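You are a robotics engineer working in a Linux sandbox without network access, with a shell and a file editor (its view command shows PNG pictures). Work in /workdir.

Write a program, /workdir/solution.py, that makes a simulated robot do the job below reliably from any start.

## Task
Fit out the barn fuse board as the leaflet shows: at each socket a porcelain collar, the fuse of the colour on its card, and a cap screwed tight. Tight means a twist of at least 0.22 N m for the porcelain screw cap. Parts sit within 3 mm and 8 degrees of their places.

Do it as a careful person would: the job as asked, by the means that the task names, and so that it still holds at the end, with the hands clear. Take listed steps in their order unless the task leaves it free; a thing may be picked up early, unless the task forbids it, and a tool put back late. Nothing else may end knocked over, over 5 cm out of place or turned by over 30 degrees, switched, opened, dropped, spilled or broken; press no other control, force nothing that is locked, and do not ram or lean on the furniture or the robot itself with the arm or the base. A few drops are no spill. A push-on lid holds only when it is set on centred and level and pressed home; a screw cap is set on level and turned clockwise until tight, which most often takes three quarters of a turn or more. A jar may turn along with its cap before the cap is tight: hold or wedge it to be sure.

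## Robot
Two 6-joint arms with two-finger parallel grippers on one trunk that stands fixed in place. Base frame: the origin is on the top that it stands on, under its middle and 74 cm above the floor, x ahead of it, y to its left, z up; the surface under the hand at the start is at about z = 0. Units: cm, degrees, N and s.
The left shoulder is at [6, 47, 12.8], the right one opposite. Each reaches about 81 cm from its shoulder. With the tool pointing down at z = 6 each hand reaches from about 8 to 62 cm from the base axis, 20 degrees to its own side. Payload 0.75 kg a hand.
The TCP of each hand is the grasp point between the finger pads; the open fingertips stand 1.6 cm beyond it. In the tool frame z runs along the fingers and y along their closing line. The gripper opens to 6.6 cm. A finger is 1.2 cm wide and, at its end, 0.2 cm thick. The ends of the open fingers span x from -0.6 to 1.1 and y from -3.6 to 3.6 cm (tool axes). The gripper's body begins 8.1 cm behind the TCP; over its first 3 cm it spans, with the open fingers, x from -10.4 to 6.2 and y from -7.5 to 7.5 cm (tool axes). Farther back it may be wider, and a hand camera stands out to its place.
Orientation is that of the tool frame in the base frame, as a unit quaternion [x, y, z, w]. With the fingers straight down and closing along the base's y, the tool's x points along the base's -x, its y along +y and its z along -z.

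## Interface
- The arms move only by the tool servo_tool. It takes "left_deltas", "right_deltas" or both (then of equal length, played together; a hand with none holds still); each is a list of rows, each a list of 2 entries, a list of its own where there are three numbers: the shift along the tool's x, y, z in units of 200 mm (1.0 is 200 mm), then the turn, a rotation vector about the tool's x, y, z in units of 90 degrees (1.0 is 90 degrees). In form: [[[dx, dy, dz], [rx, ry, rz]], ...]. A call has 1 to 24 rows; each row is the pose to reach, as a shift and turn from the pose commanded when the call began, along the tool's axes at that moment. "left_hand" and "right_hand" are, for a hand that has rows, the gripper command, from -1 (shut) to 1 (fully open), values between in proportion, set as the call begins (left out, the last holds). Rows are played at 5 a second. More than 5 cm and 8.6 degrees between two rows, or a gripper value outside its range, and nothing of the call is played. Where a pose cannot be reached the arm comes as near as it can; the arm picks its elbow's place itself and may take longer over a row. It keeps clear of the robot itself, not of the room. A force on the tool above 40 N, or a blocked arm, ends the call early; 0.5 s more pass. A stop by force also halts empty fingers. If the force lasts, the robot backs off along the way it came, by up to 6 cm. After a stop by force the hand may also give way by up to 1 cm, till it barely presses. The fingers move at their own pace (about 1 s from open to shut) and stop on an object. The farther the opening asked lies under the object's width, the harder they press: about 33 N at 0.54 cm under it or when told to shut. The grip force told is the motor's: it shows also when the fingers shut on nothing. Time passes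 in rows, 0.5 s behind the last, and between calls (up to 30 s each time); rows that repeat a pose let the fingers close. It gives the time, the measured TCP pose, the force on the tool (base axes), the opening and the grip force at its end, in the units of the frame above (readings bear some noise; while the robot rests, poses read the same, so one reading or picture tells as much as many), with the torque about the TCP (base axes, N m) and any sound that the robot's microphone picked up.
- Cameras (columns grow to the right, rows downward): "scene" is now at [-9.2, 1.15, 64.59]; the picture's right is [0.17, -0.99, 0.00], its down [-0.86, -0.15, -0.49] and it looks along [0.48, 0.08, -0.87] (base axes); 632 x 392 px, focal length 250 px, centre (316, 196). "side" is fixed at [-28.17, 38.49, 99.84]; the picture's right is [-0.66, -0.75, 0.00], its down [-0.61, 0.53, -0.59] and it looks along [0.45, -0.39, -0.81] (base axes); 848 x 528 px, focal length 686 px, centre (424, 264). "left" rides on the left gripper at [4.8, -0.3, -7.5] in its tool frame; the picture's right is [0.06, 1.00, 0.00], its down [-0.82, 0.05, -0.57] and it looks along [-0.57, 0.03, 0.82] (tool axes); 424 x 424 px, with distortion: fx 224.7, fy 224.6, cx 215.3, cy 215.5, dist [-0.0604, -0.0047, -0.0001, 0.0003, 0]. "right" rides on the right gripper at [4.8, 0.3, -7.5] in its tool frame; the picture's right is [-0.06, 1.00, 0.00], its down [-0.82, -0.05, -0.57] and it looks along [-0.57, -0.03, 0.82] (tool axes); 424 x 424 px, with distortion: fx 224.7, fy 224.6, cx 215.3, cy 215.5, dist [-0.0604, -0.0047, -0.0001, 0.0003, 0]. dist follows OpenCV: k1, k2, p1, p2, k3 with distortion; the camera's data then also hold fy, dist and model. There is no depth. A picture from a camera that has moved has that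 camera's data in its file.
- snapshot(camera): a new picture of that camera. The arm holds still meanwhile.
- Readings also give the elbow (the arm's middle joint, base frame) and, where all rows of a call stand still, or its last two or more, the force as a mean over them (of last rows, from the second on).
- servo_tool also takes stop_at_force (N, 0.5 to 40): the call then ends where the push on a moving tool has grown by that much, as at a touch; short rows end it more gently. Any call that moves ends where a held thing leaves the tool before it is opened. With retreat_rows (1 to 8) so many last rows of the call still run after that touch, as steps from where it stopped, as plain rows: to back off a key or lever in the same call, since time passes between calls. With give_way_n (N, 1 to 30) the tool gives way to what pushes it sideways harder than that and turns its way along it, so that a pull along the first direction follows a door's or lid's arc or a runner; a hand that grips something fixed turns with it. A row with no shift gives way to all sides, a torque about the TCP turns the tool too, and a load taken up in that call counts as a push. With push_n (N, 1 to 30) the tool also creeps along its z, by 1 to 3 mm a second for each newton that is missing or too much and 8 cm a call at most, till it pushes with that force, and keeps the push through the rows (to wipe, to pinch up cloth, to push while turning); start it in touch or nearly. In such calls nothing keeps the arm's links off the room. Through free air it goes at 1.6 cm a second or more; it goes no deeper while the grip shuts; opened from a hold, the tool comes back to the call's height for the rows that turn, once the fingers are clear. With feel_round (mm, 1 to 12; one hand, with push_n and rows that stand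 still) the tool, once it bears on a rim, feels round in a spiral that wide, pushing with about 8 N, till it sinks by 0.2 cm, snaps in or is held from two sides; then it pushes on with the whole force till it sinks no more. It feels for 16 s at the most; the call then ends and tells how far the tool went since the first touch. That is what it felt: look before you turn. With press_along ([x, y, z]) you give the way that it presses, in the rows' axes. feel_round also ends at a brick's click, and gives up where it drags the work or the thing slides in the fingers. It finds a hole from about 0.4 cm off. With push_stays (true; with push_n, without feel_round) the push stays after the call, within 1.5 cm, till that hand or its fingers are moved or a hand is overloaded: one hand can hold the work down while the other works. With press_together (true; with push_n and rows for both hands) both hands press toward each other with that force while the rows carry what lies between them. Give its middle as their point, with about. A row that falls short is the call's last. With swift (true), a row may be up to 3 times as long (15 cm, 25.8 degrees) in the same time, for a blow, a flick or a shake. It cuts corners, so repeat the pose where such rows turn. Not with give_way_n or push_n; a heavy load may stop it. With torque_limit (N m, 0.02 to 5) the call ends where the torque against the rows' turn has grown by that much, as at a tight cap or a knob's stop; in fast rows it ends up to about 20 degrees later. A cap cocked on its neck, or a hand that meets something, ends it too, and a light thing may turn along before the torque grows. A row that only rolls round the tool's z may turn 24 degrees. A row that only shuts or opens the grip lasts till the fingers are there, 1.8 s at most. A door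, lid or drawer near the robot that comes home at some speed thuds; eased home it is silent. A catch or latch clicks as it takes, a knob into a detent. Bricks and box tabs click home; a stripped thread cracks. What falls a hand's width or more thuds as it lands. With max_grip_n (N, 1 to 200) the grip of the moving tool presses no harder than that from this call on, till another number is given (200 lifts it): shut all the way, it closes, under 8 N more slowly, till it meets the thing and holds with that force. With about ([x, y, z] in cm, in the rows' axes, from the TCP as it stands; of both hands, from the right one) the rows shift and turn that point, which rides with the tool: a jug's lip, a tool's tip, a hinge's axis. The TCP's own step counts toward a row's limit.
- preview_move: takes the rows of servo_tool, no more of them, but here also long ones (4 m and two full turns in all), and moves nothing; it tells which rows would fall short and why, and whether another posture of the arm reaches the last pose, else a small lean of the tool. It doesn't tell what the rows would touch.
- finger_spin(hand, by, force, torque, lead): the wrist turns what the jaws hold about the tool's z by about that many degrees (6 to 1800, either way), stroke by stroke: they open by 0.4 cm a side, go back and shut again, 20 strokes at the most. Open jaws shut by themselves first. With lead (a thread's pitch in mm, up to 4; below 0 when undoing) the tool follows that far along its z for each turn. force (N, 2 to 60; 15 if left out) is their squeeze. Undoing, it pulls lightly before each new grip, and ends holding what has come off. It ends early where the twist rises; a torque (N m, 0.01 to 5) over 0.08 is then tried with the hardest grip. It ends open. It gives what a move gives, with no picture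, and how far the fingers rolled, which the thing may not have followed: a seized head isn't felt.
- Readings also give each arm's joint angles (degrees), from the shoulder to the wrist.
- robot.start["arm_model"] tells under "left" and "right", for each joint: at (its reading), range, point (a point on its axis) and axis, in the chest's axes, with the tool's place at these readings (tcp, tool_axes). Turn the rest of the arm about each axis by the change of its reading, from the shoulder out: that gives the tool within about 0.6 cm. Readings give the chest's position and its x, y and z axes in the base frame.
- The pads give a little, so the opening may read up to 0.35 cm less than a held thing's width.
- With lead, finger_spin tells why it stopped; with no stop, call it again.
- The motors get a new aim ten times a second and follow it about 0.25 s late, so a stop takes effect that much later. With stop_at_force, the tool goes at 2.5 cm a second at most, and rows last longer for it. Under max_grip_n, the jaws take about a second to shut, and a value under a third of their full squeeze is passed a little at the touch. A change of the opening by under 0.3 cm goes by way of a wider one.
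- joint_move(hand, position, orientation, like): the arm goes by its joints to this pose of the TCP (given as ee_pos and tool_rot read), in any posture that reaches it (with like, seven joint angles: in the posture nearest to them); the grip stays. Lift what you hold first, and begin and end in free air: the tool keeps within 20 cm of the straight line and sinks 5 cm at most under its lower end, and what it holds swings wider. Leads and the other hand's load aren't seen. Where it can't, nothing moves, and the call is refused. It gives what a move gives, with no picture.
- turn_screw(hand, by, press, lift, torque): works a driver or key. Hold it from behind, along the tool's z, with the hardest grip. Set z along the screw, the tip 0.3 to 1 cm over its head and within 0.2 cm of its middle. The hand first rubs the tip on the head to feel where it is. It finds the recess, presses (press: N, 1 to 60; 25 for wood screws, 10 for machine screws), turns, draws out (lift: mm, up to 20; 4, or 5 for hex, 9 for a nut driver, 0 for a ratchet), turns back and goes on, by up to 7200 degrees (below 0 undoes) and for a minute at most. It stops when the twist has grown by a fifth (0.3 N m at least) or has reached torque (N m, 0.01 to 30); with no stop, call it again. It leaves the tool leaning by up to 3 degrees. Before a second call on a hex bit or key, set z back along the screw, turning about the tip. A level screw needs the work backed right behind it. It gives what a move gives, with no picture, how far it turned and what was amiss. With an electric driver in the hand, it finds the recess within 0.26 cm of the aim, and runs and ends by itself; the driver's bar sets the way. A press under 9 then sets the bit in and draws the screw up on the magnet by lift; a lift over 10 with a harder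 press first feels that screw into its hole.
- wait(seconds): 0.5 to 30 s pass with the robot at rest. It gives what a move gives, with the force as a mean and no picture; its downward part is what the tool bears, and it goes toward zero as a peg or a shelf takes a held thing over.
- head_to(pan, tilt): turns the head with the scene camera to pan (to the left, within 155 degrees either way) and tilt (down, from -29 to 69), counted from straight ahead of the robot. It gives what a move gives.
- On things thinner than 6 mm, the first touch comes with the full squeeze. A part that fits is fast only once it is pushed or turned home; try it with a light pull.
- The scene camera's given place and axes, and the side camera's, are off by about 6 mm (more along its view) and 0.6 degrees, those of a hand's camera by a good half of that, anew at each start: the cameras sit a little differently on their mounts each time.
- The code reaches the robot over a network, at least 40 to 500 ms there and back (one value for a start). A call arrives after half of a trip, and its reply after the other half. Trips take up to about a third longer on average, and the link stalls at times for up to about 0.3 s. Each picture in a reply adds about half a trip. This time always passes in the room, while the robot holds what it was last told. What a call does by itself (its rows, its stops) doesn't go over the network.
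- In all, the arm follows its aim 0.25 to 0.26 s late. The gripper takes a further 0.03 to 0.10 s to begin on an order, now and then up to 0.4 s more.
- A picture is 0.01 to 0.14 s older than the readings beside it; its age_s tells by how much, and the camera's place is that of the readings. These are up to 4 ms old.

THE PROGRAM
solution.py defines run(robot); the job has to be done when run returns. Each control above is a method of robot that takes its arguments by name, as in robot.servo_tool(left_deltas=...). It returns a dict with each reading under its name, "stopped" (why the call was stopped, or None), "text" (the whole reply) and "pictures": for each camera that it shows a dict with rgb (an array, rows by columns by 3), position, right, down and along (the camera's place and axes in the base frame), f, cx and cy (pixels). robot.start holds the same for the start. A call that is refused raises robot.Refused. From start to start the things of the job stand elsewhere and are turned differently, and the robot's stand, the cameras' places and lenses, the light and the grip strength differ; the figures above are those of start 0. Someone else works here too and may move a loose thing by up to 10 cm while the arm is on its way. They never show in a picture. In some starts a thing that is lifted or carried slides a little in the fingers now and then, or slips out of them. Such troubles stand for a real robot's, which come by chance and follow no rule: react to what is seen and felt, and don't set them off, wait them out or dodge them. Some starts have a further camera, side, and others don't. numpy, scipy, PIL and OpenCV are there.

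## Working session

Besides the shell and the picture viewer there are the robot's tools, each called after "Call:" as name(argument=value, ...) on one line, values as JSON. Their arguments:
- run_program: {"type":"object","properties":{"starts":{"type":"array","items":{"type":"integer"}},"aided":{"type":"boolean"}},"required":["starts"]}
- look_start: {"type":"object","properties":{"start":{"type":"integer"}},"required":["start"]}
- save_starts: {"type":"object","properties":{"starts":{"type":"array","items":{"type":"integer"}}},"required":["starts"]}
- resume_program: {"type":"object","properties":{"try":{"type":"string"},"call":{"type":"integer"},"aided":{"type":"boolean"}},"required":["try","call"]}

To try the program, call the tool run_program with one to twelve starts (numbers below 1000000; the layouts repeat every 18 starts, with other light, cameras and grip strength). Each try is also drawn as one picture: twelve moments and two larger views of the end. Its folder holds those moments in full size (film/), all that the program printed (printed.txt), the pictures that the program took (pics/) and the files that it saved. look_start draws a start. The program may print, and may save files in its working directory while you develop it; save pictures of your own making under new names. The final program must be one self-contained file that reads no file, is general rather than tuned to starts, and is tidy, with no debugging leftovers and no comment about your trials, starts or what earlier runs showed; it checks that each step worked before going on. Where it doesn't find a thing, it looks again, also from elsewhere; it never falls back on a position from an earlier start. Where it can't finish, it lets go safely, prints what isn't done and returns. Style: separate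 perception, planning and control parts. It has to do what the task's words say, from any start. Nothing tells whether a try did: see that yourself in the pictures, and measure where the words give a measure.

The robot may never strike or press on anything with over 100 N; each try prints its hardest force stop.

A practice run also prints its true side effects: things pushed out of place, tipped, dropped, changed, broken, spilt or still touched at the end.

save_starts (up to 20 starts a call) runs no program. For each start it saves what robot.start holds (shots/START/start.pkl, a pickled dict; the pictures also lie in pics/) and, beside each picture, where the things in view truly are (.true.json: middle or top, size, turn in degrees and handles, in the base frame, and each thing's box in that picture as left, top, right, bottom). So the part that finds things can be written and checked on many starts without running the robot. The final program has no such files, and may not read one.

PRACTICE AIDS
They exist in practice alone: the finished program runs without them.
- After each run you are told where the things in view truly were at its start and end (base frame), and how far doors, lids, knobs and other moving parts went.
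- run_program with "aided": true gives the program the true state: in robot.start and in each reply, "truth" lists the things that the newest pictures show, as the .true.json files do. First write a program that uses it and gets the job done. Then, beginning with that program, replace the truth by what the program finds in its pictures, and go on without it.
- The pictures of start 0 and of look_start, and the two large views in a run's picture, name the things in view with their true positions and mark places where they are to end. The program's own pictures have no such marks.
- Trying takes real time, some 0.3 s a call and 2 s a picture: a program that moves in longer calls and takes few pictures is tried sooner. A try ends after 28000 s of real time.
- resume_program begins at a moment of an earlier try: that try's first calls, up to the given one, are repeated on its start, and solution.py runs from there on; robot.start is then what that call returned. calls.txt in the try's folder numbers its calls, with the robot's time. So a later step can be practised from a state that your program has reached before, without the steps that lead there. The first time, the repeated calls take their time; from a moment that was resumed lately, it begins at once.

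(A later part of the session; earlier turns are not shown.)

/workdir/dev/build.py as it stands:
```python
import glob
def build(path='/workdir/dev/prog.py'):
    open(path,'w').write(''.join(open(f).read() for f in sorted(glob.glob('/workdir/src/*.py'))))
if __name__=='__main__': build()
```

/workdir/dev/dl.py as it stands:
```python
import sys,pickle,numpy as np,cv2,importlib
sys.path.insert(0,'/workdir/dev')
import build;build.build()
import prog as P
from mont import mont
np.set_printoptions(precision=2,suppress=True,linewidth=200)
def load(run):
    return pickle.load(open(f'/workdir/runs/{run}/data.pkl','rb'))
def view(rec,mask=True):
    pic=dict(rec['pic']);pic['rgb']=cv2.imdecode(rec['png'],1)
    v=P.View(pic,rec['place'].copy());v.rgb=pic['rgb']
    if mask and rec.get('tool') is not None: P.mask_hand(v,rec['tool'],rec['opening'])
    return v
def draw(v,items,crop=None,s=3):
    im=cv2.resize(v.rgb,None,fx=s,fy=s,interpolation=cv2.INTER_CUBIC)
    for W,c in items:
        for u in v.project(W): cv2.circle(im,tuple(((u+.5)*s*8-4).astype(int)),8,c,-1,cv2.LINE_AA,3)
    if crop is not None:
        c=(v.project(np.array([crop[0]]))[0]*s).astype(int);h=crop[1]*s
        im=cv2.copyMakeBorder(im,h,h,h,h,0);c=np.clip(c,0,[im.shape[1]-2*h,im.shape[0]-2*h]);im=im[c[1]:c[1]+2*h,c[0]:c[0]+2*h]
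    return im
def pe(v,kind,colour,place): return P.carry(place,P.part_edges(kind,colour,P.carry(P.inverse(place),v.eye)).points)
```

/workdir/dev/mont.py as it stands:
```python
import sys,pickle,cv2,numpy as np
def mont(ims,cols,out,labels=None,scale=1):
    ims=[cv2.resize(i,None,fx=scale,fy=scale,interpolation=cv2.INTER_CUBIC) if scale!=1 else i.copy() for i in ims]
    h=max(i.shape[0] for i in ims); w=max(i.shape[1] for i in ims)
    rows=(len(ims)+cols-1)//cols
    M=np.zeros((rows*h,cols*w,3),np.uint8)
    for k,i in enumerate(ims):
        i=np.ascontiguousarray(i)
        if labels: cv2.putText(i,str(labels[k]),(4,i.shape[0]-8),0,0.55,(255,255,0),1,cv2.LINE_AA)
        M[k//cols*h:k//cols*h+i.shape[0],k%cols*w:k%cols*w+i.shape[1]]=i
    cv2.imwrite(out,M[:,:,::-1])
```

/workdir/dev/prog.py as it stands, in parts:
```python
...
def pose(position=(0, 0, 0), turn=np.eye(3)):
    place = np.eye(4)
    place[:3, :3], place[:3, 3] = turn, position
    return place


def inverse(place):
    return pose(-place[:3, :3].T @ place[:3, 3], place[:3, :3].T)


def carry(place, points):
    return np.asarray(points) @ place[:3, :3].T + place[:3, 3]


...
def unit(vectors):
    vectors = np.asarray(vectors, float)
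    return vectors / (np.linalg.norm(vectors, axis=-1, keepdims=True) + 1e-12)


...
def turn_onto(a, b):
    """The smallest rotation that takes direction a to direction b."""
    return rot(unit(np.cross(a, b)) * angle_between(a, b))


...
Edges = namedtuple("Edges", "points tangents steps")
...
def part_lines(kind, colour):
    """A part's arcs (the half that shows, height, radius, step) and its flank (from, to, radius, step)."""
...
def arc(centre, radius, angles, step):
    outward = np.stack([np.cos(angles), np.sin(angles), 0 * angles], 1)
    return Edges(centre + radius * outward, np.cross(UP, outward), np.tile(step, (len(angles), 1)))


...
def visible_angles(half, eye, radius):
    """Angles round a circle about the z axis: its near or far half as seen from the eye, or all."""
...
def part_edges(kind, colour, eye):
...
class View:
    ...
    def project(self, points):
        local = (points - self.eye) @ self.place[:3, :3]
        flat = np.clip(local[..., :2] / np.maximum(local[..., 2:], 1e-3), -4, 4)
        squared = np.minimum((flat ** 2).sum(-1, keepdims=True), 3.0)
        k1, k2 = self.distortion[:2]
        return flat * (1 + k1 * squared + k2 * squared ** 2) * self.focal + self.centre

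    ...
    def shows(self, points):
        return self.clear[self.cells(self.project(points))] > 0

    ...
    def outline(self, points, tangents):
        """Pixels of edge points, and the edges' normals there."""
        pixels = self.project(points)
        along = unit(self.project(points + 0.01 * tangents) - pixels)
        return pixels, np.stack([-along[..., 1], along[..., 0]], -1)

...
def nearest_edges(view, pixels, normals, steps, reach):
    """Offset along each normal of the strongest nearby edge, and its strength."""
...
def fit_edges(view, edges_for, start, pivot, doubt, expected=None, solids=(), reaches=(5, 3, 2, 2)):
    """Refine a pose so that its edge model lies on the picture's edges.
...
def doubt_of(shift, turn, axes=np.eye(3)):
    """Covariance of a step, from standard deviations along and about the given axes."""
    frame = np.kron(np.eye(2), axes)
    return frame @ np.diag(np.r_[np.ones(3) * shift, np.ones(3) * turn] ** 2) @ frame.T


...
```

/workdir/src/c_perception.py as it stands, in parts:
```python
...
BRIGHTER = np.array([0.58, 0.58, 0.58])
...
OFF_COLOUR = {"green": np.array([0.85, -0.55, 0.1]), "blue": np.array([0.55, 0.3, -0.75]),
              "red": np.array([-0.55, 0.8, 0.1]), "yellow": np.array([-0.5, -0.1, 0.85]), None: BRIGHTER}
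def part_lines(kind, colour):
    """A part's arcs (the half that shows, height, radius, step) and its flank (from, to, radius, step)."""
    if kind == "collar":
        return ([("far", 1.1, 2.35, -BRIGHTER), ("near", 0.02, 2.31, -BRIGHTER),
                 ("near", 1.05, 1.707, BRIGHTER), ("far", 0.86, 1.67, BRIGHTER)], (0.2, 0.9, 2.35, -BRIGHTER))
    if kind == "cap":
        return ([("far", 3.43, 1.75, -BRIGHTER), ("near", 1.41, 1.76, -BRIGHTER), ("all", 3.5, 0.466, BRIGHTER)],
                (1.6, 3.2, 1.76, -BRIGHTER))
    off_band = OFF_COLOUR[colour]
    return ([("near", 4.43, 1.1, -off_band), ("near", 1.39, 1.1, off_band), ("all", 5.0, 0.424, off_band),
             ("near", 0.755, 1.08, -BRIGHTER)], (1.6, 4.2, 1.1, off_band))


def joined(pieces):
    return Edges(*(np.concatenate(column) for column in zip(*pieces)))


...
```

View /workdir/v/a.png

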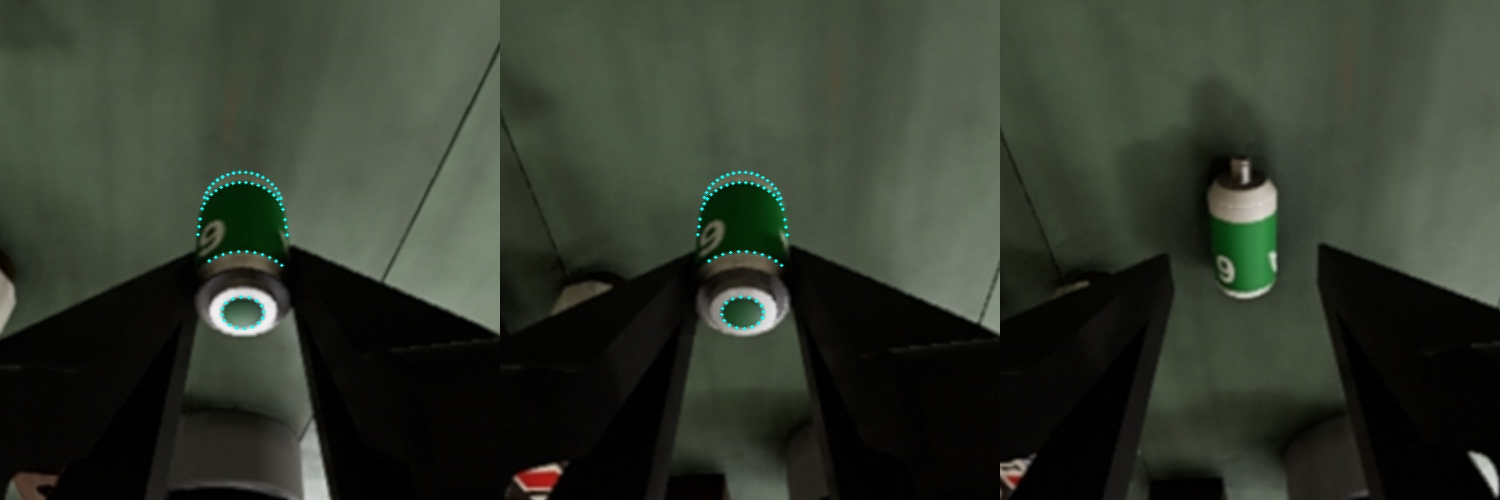

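```bash
cd /workdir && cat > dev/cal2.py <<'E'
from dl import *
import glob
from scipy.optimize import least_squares
def standing(runs):
    out=[]
    for run in runs:
        D=load(run)['data']
        for k,r in enumerate(D[:-1]):
            if r['caller']=='pick' and not r['held'] and r['fits']:
                nxt=next((x for x in D[k:k+3] if x['held']),None)
                f=max(r['fits'],key=lambda f:f[2])
                if nxt and f[2]>0.55: out.append((run,r,nxt['held'][0],nxt['held'][1],r['place']@f[1],bool(D[k+1]['held']),D[k+1]))
    return out
def free_tilt(S):
    R={}
    for run,r,kind,col,pl,close,nx in S:
        if not close: continue
        v=view(r);T=r['tool'];piv=P.carry(T,P.UP)
        pl=P.pose(pl[:3,3])
        f=P.fit_edges(v,lambda e:P.part_edges(kind,col,e),pl,piv,P.doubt_of((0.4,0.08,0.4),np.array([1.5,8,1.5])*P.DEG,T[:3,:3]),reaches=(4,3,2,2))
        a=T[:3,:3].T@(f.place[:3,2]-P.UP)
        h=view(nx);T2=nx['tool'];pl2=T2@P.inverse(T)@pl;pl2=T2@nx['held'][2]
        g=P.fit_edges(h,lambda e:P.part_edges(kind,col,e),pl2,P.carry(T2,P.UP),P.doubt_of((0.4,0.08,0.4),np.array([1.5,8,1.5])*P.DEG,T2[:3,:3]),reaches=(7,4,3,2,2))
        b=T2[:3,:3].T@(g.place[:3,2]-pl2[:3,2]);d=T2[:3,:3].T@(g.place[:3,3]-pl2[:3,3])
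        R.setdefault(col or kind,[]).append((*np.degrees(a[:2]),f.place[2,3],f.support,*np.degrees(b[:2]),*d,g.support))
    for k,x in R.items(): x=np.array(x);print(k,len(x),'mean',x.mean(0),'\n        sd',x.std(0))
RUNS=[g.split('/')[-2] for g in sorted(glob.glob('/workdir/runs/*/data.pkl')) if g.split('/')[-2]>='008']
if __name__=='__main__':
    S=standing(RUNS);print(len(S));free_tilt(S)
    for kind in P.KINDS:
        obs=[]
        for run,r,k,col,pl,close,nx in S:
            if k!=kind: continue
            v=view(r);pl=P.pose(pl[:3,3]);eye=P.carry(P.inverse(pl),v.eye);arcs,fl=P.part_lines(kind,col);it=[]
            for i,(half,z,rad,step) in enumerate(list(arcs)+[('fl',0,fl[2],fl[3])]):
                if half=='fl':
                    E=P.part_edges(kind,col,eye);m=np.abs(E.tangents[:,2])>.5;E=P.Edges(*(c[m] for c in E))
                else: E=P.arc(P.UP*z,rad,P.visible_angles(half,eye,rad),step)
                W=P.carry(pl,E.points);m=v.shows(W)
                if m.sum()<2: continue
                px,n=v.outline(W[m],E.tangents[m]);o,s=P.nearest_edges(v,px,n,E.steps[m],3);g=s>7
                it.append((i,E.points[m][g],(px+o[:,None]*n)[g],n[g]))
            obs.append((v,pl,it))
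        na=len(arcs)+1
        def res(x):
            out=[]
            for j,(v,pl,it) in enumerate(obs):
                d=x[2*na+3*j:2*na+3*j+3]
                for i,p,t,n in it:
                    q=p+x[2*i]*P.unit(p*[1,1,0])+P.UP*x[2*i+1]+pl[:3,3]+d
                    out.append(((v.project(q)-t)*n).sum(1)/0.5)
                out.append([(pl[2,3]+d[2])/0.05])
            return np.r_[np.concatenate(out),x[:2*na]/np.tile([.005,.02],na)]
        from scipy.sparse import lil_matrix
        x0=np.zeros(2*na+3*len(obs));n=len(res(x0));sp=lil_matrix((n,len(x0)));sp[:,:2*na]=1;k=0
        for j,(v,pl,it) in enumerate(obs):
            m=sum(len(p) for _,p,_,_ in it)+1;sp[k:k+m,2*na+3*j:2*na+3*j+3]=1;k+=m
        s=least_squares(res,x0,jac_sparsity=sp,loss='soft_l1',max_nfev=25)
        print(kind,len(obs),[(a[0],round(a[1]+s.x[2*i+1],3),round(a[2]+s.x[2*i],3)) for i,a in enumerate(arcs)],'flank',fl[2]+s.x[2*na-2],'med',np.median(np.abs(s.fun))*.5, 'z',np.mean([o[1][2,3] for o in obs]+s.x[2*na+2::3]))
E
cd dev && time python cal2.py | sed 's/np.float64//g'
```

```text
132
collar 28 mean [ 0.78  0.22 -0.06  0.9   0.01  0.37  0.01 -0.   -0.03  0.82] 
        sd [0.74 0.44 0.07 0.03 0.38 0.3  0.06 0.03 0.05 0.04]
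red 7 mean [ 2.1   0.1   0.05  0.89  0.91 -0.87 -0.04  0.05 -0.13  0.94] 
        sd [0.1  0.18 0.06 0.05 0.2  1.11 0.08 0.09 0.05 0.08]
blue 6 mean [ 2.06 -0.27  0.06  0.94  0.77  0.22  0.02 -0.02 -0.12  0.99] 
        sd [0.32 0.26 0.06 0.03 0.1  0.71 0.05 0.07 0.01 0.01]
cap 14 mean [ 0.81 -0.05  0.05  0.92  0.76 -0.05 -0.04  0.01 -0.04  0.95] 
        sd [0.33 0.39 0.11 0.03 0.28 0.39 0.07 0.03 0.08 0.06]
green 4 mean [ 3.03 -0.12 -0.02  0.91  1.6   0.4   0.04 -0.04 -0.17  0.99] 
        sd [0.78 0.26 0.09 0.05 0.6  0.47 0.11 0.06 0.02 0.01]
yellow 7 mean [ 2.76 -0.48 -0.1   0.95  1.23 -0.08 -0.    0.02 -0.11  0.96] 
        sd [0.33 0.32 0.04 0.02 0.43 0.67 0.07 0.06 0.03 0.08]
collar 56 [('far', (1.096), (2.344)), ('near', (-0.076), (2.292)), ('near', (1.06), (1.728)), ('far', (0.802), (1.696))] flank 2.344022730022977 med 0.3513790733546872 z -0.015969879586809777
fuse 48 [('near', (4.182), (1.089)), ('near', (1.398), (1.083)), ('all', (4.836), (0.431)), ('near', (0.967), (1.101))] flank 1.1099176162634743 med 0.17614769897472476 z -0.00829482938852482
cap 28 [('far', (3.485), (1.752)), ('near', (1.389), (1.771)), ('all', (3.5), (0.479))] flank 1.760329787588373 med 0.21527920583419563 z -0.020266421022475944
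real	0m10.323s
user	0m9.842s
sys	0m0.403s
```

```bash
cd /workdir && python - <<'E'
s=open('src/c_perception.py').read()
i=s.index('    if kind == "collar":\n        return ([("far"');j=s.index('def joined')
s=s[:i]+'''    if kind == "collar":
        return ([("far", 1.1, 2.344, -BRIGHTER), ("near", -0.05, 2.295, -BRIGHTER),
                 ("near", 1.06, 1.728, BRIGHTER), ("far", 0.8, 1.696, BRIGHTER)], (0.2, 0.9, 2.345, -BRIGHTER))
    if kind == "cap":
        return ([("far", 3.485, 1.752, -BRIGHTER), ("near", 1.39, 1.77, -BRIGHTER), ("all", 3.5, 0.479, BRIGHTER)],
                (1.6, 3.2, 1.76, -BRIGHTER))
    off_band = OFF_COLOUR[colour]
    return ([("near", 4.18, 1.09, -off_band), ("near", 1.4, 1.085, off_band), ("all", 4.84, 0.431, off_band),
             ("near", 0.97, 1.1, -BRIGHTER)], (1.6, 4.0, 1.11, off_band))


'''+s[j:]
open('src/c_perception.py','w').write(s)
E
cd dev && time python cal2.py | sed 's/np.float64//g'; python - <<'E'
from dl import *
D=load('012_start4')['data'];r=D[-1];v=view(r)
t=[t for t in r['truth'] if 'green' in t['name']][0]
T=r['tool'];ax=-P.unit(T[:3,0]*[1,1,0])
pl=P.pose(np.array(t['centre'])-2.5*ax,P.turn_onto(P.UP,ax));pl[:3,3]+=[-.2,-.2,0]
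f=P.fit_edges(v,lambda e:P.part_edges('fuse','green',e),pl,pl[:3,3],P.doubt_of((1,1,.03),np.array([.3,.3,10])*P.DEG),reaches=(10,7,4,3,2));print(f.support,f.place)
ax=f.place[:3,2];side=np.cross(ax,P.UP)
W=np.array([f.place[:3,3]+ax*z+side*y for z in np.arange(0,5.1,.5) for y in (-1.1,0,1.1)])
mont([draw(v,[(pe(v,'fuse','green',f.place),(0,255,255)),(W,(255,0,0))],(np.array(t['centre']),50),8)],1,'../v/a.png')
E
```

```text
132
collar 28 mean [ 0.04  0.18 -0.03  0.88 -0.63  0.26  0.02 -0.   -0.05  0.81] 
        sd [0.61 0.42 0.07 0.04 0.39 0.32 0.07 0.03 0.06 0.05]
red 7 mean [ 0.36  0.12  0.08  0.91 -1.02 -0.96  0.04  0.05 -0.16  0.95] 
        sd [0.1  0.07 0.07 0.05 0.18 1.16 0.08 0.09 0.05 0.07]
blue 6 mean [ 0.31 -0.1   0.1   0.94 -1.06  0.42  0.1  -0.03 -0.15  0.99] 
        sd [0.23 0.19 0.05 0.02 0.1  0.75 0.05 0.07 0.01 0.01]
cap 14 mean [-0.21 -0.09 -0.05  0.93 -0.28 -0.09 -0.06  0.01  0.07  0.94] 
        sd [0.16 0.43 0.1  0.03 0.31 0.44 0.07 0.03 0.09 0.05]
green 4 mean [-0.17 -0.02  0.02  0.9  -1.8   0.51  0.19 -0.05 -0.24  0.98] 
        sd [0.26 0.1  0.1  0.04 0.49 0.26 0.11 0.05 0.06 0.01]
yellow 7 mean [-0.23 -0.08 -0.1   0.96 -1.94  0.34  0.13 -0.   -0.13  0.97] 
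        sd [0.16 0.04 0.04 0.02 0.16 0.72 0.06 0.06 0.04 0.08]
collar 56 [('far', (1.099), (2.342)), ('near', (-0.078), (2.287)), ('near', (1.068), (1.729)), ('far', (0.754), (1.725))] flank 2.342050762846236 med 0.35041440600234397 z -0.013957356000576456
fuse 48 [('near', (4.19), (1.096)), ('near', (1.4), (1.083)), ('all', (4.829), (0.436)), ('near', (0.981), (1.105))] flank 1.110920917922366 med 0.1645579109774857 z 0.0024058977646396937
cap 28 [('far', (3.485), (1.753)), ('near', (1.384), (1.773)), ('all', (3.499), (0.479))] flank 1.761694900257644 med 0.21736322431391214 z -0.02649666907679422
0.32967032967032966 [[  1.     0.01   0.08   5.98]
 [ -0.08  -0.     1.   -19.16]
 [  0.01  -1.    -0.     1.09]
 [  0.     0.     0.     1.  ]]
real	0m9.285s
user	0m9.112s
sys	0m0.292s
```

View /workdir/v/a.png

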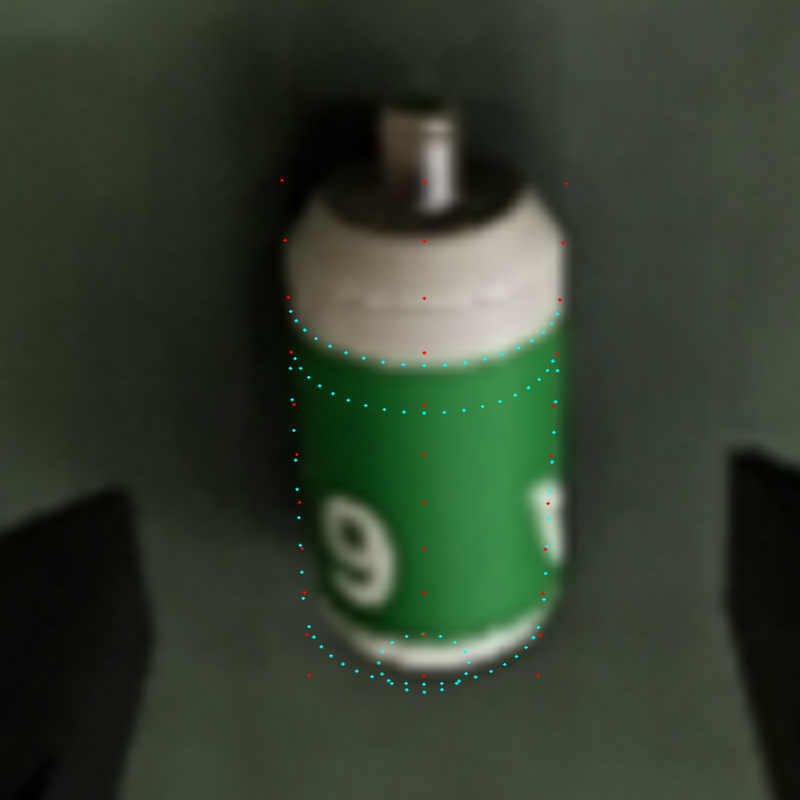

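```bash
cd /workdir; wc -l src/*.py dev/*.py; cat src/a_geometry.py src/b_shapes.py
```

```text
   137 src/a_geometry.py
   135 src/b_shapes.py
   498 src/c_perception.py
    99 src/d_calibration.py
   213 src/e_planning.py
   136 src/f_control.py
   399 src/g_job.py
    49 dev/board_ba.py
    93 dev/board_cal.py
     4 dev/build.py
    59 dev/cal2.py
    22 dev/dl.py
    33 dev/e0.py
    40 dev/e1.py
    33 dev/e2.py
    18 dev/e3.py
    44 dev/e4.py
    53 dev/fing.py
    38 dev/fk.py
    91 dev/harness.py
    32 dev/jl.py
    11 dev/mont.py
    75 dev/parts_cal.py
  1617 dev/prog.py
    18 dev/scenes.py
     3 dev/stub.py
    17 dev/t_scene.py
    37 dev/vis.py
    26 dev/xl.py
  4030 total
"""Fit out the barn fuse board: a collar, a fuse and a tight cap at each socket.

Lengths are in cm and angles in radians. Poses are 4 x 4 matrices, in the base
frame unless said otherwise. The file has these parts: geometry, the robot's and
the things' shapes, perception, calibration, planning, control and the job.
"""
import itertools
from collections import Counter, namedtuple

import cv2
import numpy as np
from scipy.spatial.transform import Rotation

DEG = np.pi / 180
UP = np.array([0.0, 0.0, 1.0])


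class Setback(Exception):
    """A step did not work out; it may be tried again."""


# ------------------------------------------------------------------ geometry

def rot(vector):
    return cv2.Rodrigues(np.asarray(vector, float))[0]


def rot_y(angle):
    c, s = np.cos(angle), np.sin(angle)
    return np.array([[c, 0, s], [0, 1, 0], [-s, 0, c]])


def rot_z(angle):
    c, s = np.cos(angle), np.sin(angle)
    return np.array([[c, -s, 0], [s, c, 0], [0, 0, 1]])


def rot_vector(matrix):
    return Rotation.from_matrix(matrix).as_rotvec()


def pose(position=(0, 0, 0), turn=np.eye(3)):
    place = np.eye(4)
    place[:3, :3], place[:3, 3] = turn, position
    return place


def inverse(place):
    return pose(-place[:3, :3].T @ place[:3, 3], place[:3, :3].T)


def carry(place, points):
    return np.asarray(points) @ place[:3, :3].T + place[:3, 3]


def shifted(place, offset):
    return pose(place[:3, 3] + offset, place[:3, :3])


def nudged(place, step, pivot):
    """The pose turned by step[3:] about the pivot and shifted by step[:3]."""
    turn = rot(step[3:])
    return pose(pivot + turn @ (place[:3, 3] - pivot) + step[:3], turn @ place[:3, :3])


def step_between(start, end, pivot):
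    """The step that nudges start into end."""
    motion = end @ inverse(start)
    return np.r_[carry(motion, pivot) - pivot, rot_vector(motion[:3, :3])]


def unit(vectors):
    vectors = np.asarray(vectors, float)
    return vectors / (np.linalg.norm(vectors, axis=-1, keepdims=True) + 1e-12)


def angle_between(a, b):
    return np.arctan2(np.linalg.norm(np.cross(a, b)), np.dot(a, b))


def turn_onto(a, b):
    """The smallest rotation that takes direction a to direction b."""
    return rot(unit(np.cross(a, b)) * angle_between(a, b))


def spun_like(place, other):
    """The pose of a round thing, spun about its axis so that it is as near to the other as can be."""
    return pose(place[:3, 3], turn_onto(other[:3, 2], place[:3, 2]) @ other[:3, :3])


def wrapped(angle):
    return (angle + np.pi) % (2 * np.pi) - np.pi


def span(reach, step):
    count = int(round(reach / step))
    return np.arange(-count, count + 1) * step


def grid(*axes):
    return np.stack(np.meshgrid(*axes, indexing="ij"), -1).reshape(-1, len(axes)).astype(float)


def outside_by(excess):
    return np.linalg.norm(np.maximum(excess, 0), axis=-1) + np.minimum(excess.max(-1), 0)


class Box:
    def __init__(self, place, low, high):
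        self.half = (np.array(high) - low) / 2
        self.place = place @ pose((np.array(high) + low) / 2)
        self.back = inverse(self.place)

    def distance(self, points):
        return outside_by(np.abs(carry(self.back, points)) - self.half)


class Drum:
    """A cylinder, or a tube, along the z axis of its pose."""

    def __init__(self, place, radius, bottom, top, bore=-1e3):
        self.radius, self.bore, self.half = radius, bore, (top - bottom) / 2
        self.place = place @ pose((0, 0, (top + bottom) / 2))
        self.back = inverse(self.place)

    def distance(self, points):
        local = carry(self.back, points)
        out = np.hypot(local[..., 0], local[..., 1])
        radial = np.maximum(out - self.radius, self.bore - out)
        return outside_by(np.stack([radial, np.abs(local[..., 2]) - self.half], -1))


def distance_to(solids, points):
    nearest = np.full(np.shape(points)[:-1], 1e3)
    for solid in solids:
        nearest = np.minimum(nearest, solid.distance(points))
    return nearest


# --------------------------------------------------------- the robot's shape

SIDES = ("left", "right")
SHOULDER = {"left": np.array([6, 47, 12.8]), "right": np.array([6, -47, 12.8])}
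JOINT_SIGNS = {"left": np.array([-1, 1, 1, -1, 1, -1]), "right": np.ones(6)}
UPPER_ARM, FOREARM, HAND = np.array([5.955, 0, 30.0]), 30.0, 19.98
JOINT_LOW = np.array([-172, -100, 17, -171, 8, -171]) * DEG
JOINT_HIGH = np.array([172, 68, 172, 171, 122, 171]) * DEG
FULL_OPENING = 6.6

Chain = namedtuple("Chain", "tool elbow wrist axes")


def chain(side, q):
    """Forward kinematics: tool pose, elbow, wrist and the six joint axes."""
    waist = rot_z(q[0])
    fore = waist @ rot_y(q[1] + q[2])
    rolled = fore @ rot_z(q[3])
    tool = rolled @ rot_y(q[4]) @ rot_z(q[5])
    elbow = SHOULDER[side] + waist @ rot_y(q[1]) @ UPPER_ARM
    wrist = elbow + FOREARM * fore[:, 2]
    axes = np.array([UP, waist[:, 1], waist[:, 1], fore[:, 2], rolled[:, 1], tool[:, 2]])
    return Chain(pose(wrist + HAND * tool[:, 2], tool), elbow, wrist, axes)


def joints_for(side, tool):
    """Inverse kinematics, elbow up; None where the arm cannot stretch that far."""
    reach = tool[:3, 3] - HAND * tool[:3, 2] - SHOULDER[side]
    upper, length = np.linalg.norm(UPPER_ARM), np.linalg.norm(reach)
    cosine = (length ** 2 - upper ** 2 - FOREARM ** 2) / (2 * upper * FOREARM)
    if abs(cosine) >= 1:
        return None
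    bend, offset = np.arccos(cosine), np.arctan2(UPPER_ARM[0], UPPER_ARM[2])
    waist = np.arctan2(reach[1], reach[0])
    shoulder = (np.arccos(reach[2] / length) - offset
                - np.arctan2(FOREARM * np.sin(bend), upper + FOREARM * cosine))
    hand = (rot_z(waist) @ rot_y(shoulder + bend + offset)).T @ tool[:3, :3]
    return np.array([waist, shoulder, bend + offset, np.arctan2(hand[1, 2], hand[0, 2]),
                     np.arccos(np.clip(hand[2, 2], -1, 1)), np.arctan2(hand[2, 1], -hand[2, 0])])


def pointing_down(heading=0.0, pitch=0.0):
    """Tool orientation: the camera looks towards heading, the fingers lean that way by pitch."""
    return rot_z(heading) @ rot_y(np.pi - pitch)


def hand_balls(opening):
    """Balls (x, y, z, radius) in the tool frame that cover the hand."""
    finger = [(x, 0.15, 1.3, 0.3) for x in (-0.2, 0.3, 0.8)]
    finger += [(x, 0.3, 0.6, 0.5) for x in (-0.1, 0.7)]
    finger += [(0.2, 0.6, -0.5, 1.0), (0.1, 1.1, -2.2, 1.6), (0, 1.6, -4.4, 2.3), (0, 1.8, -6.5, 2.5)]
    balls = [(x, sign * (opening / 2 + y), z, r) for x, y, z, r in finger for sign in (1, -1)]
    balls += [(x, y, -9.6, 1.5) for x in (-4, 0, 4.7) for y in (-6, -3, 0, 3, 6)]
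    balls += [(-7.6, y, z, 3.0) for y in (-1.5, 1.5) for z in (-11, -15)]
    balls += [(4.8, 0, -8.3, 1.8), (0, 0, -13, 5.0), (0, 0, -18, 4.5)]
    return np.array(balls)


def robot_solids():
    """The camera mast and the two arm stands."""
    solids = [Drum(pose(), 5.2, 0, 9), Drum(pose((0, 0, 4), rot_y(-14 * DEG)), 3.0, 0, 70)]
    for side in SIDES:
        stand = pose(SHOULDER[side] * [1, 1, 0])
        solids += [Drum(stand, 11, 0, 2), Drum(stand, 6.5, 0, 16), Box(stand, (-22, -6, 0), (0, 6, 7))]
    return solids


# -------------------------------------------------------- the things' shapes

# Parts are round about their z axis and stand on their origin.
KINDS = ("collar", "fuse", "cap")
RADIUS = {"collar": 2.35, "fuse": 1.1, "cap": 1.75}
HEIGHT = {"collar": 1.1, "fuse": 5.0, "cap": 3.5}
COLLAR_BORE = 1.67
HUES = {"green": 135, "blue": 222, "red": 0, "yellow": 48}

# The board's origin lies on the bench under the middle of its row of sockets; the cards are on its -x side.
SOCKETS = range(4)
SOCKET_Y = (1.5 - np.arange(4)) * 7.38
CARD_X, CARD_Y, CARD_HALF = -5.18, (10.865, 3.49, -3.49, -10.865), (1.61, 3.11)
PATCH_Y, PATCH_HALF = 1.86, (1.337, 0.985)
BASE_X, BASE_HALF_Y = (-2.985, 2.9), 2.73
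PLATE_TOP, BASE_TOP, NECK_TOP = 1.7, 4.015, 5.23
NECK_RADIUS, NECK_BORE = 1.585, 1.467
RIM = {"collar": NECK_TOP, "fuse": NECK_TOP, "cap": 7.2}    # height of a part's foot where it can first touch
SEAT = {"collar": 4.17, "fuse": 2.15, "cap": 5.28}          # and where it comes to rest
CAP_HOME, THREAD_PITCH = 4.2, 0.365                         # a tight cap's foot

LEAFLET_WIDTH, LEAFLET_LENGTH, LEAFLET_LEAN = 42.0, 29.7, 26 * DEG
BLOCK_HALF, BLOCK_TOP = (2.4, 11.2), 2.2


class Part:
    def __init__(self, kind, place, colour=None):
        self.kind, self.place, self.colour = kind, place, colour

    def __str__(self):
        return f"{self.colour} {self.kind}" if self.colour else self.kind

    @property
    def sort(self):
        """Parts of one sort can stand in for each other."""
        return self.colour or self.kind

    @property
    def middle(self):
        return carry(self.place, UP * HEIGHT[self.kind] / 2)

    def moved(self, motion):
        return Part(self.kind, motion @ self.place, self.colour)

    def solid(self):
        bore = {"bore": COLLAR_BORE} if self.kind == "collar" else {}
        return Drum(self.place, RADIUS[self.kind], 0, HEIGHT[self.kind], **bore)


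def board_solids(board, sockets):
    solids = [Box(board, (-7.8, -16.3, 0), (5.0, 16.3, PLATE_TOP))]
    for index in sockets:
        socket = board @ pose((0, SOCKET_Y[index], 0))
        solids.append(Box(socket, (BASE_X[0], -BASE_HALF_Y, 0), (BASE_X[1], BASE_HALF_Y, BASE_TOP)))
        solids.append(Drum(socket, NECK_RADIUS, BASE_TOP, NECK_TOP, NECK_BORE))
    return solids


def leaflet_solid(foot):
    """The leaflet leans back from the middle of its front edge."""
    return Box(foot @ pose(turn=rot_y(LEAFLET_LEAN)), (0, -LEAFLET_WIDTH / 2, 0),
               (18, LEAFLET_WIDTH / 2, LEAFLET_LENGTH))


def block_solid(place):
    return Box(place, (-BLOCK_HALF[0], -BLOCK_HALF[1], 0), (*BLOCK_HALF, BLOCK_TOP))
```

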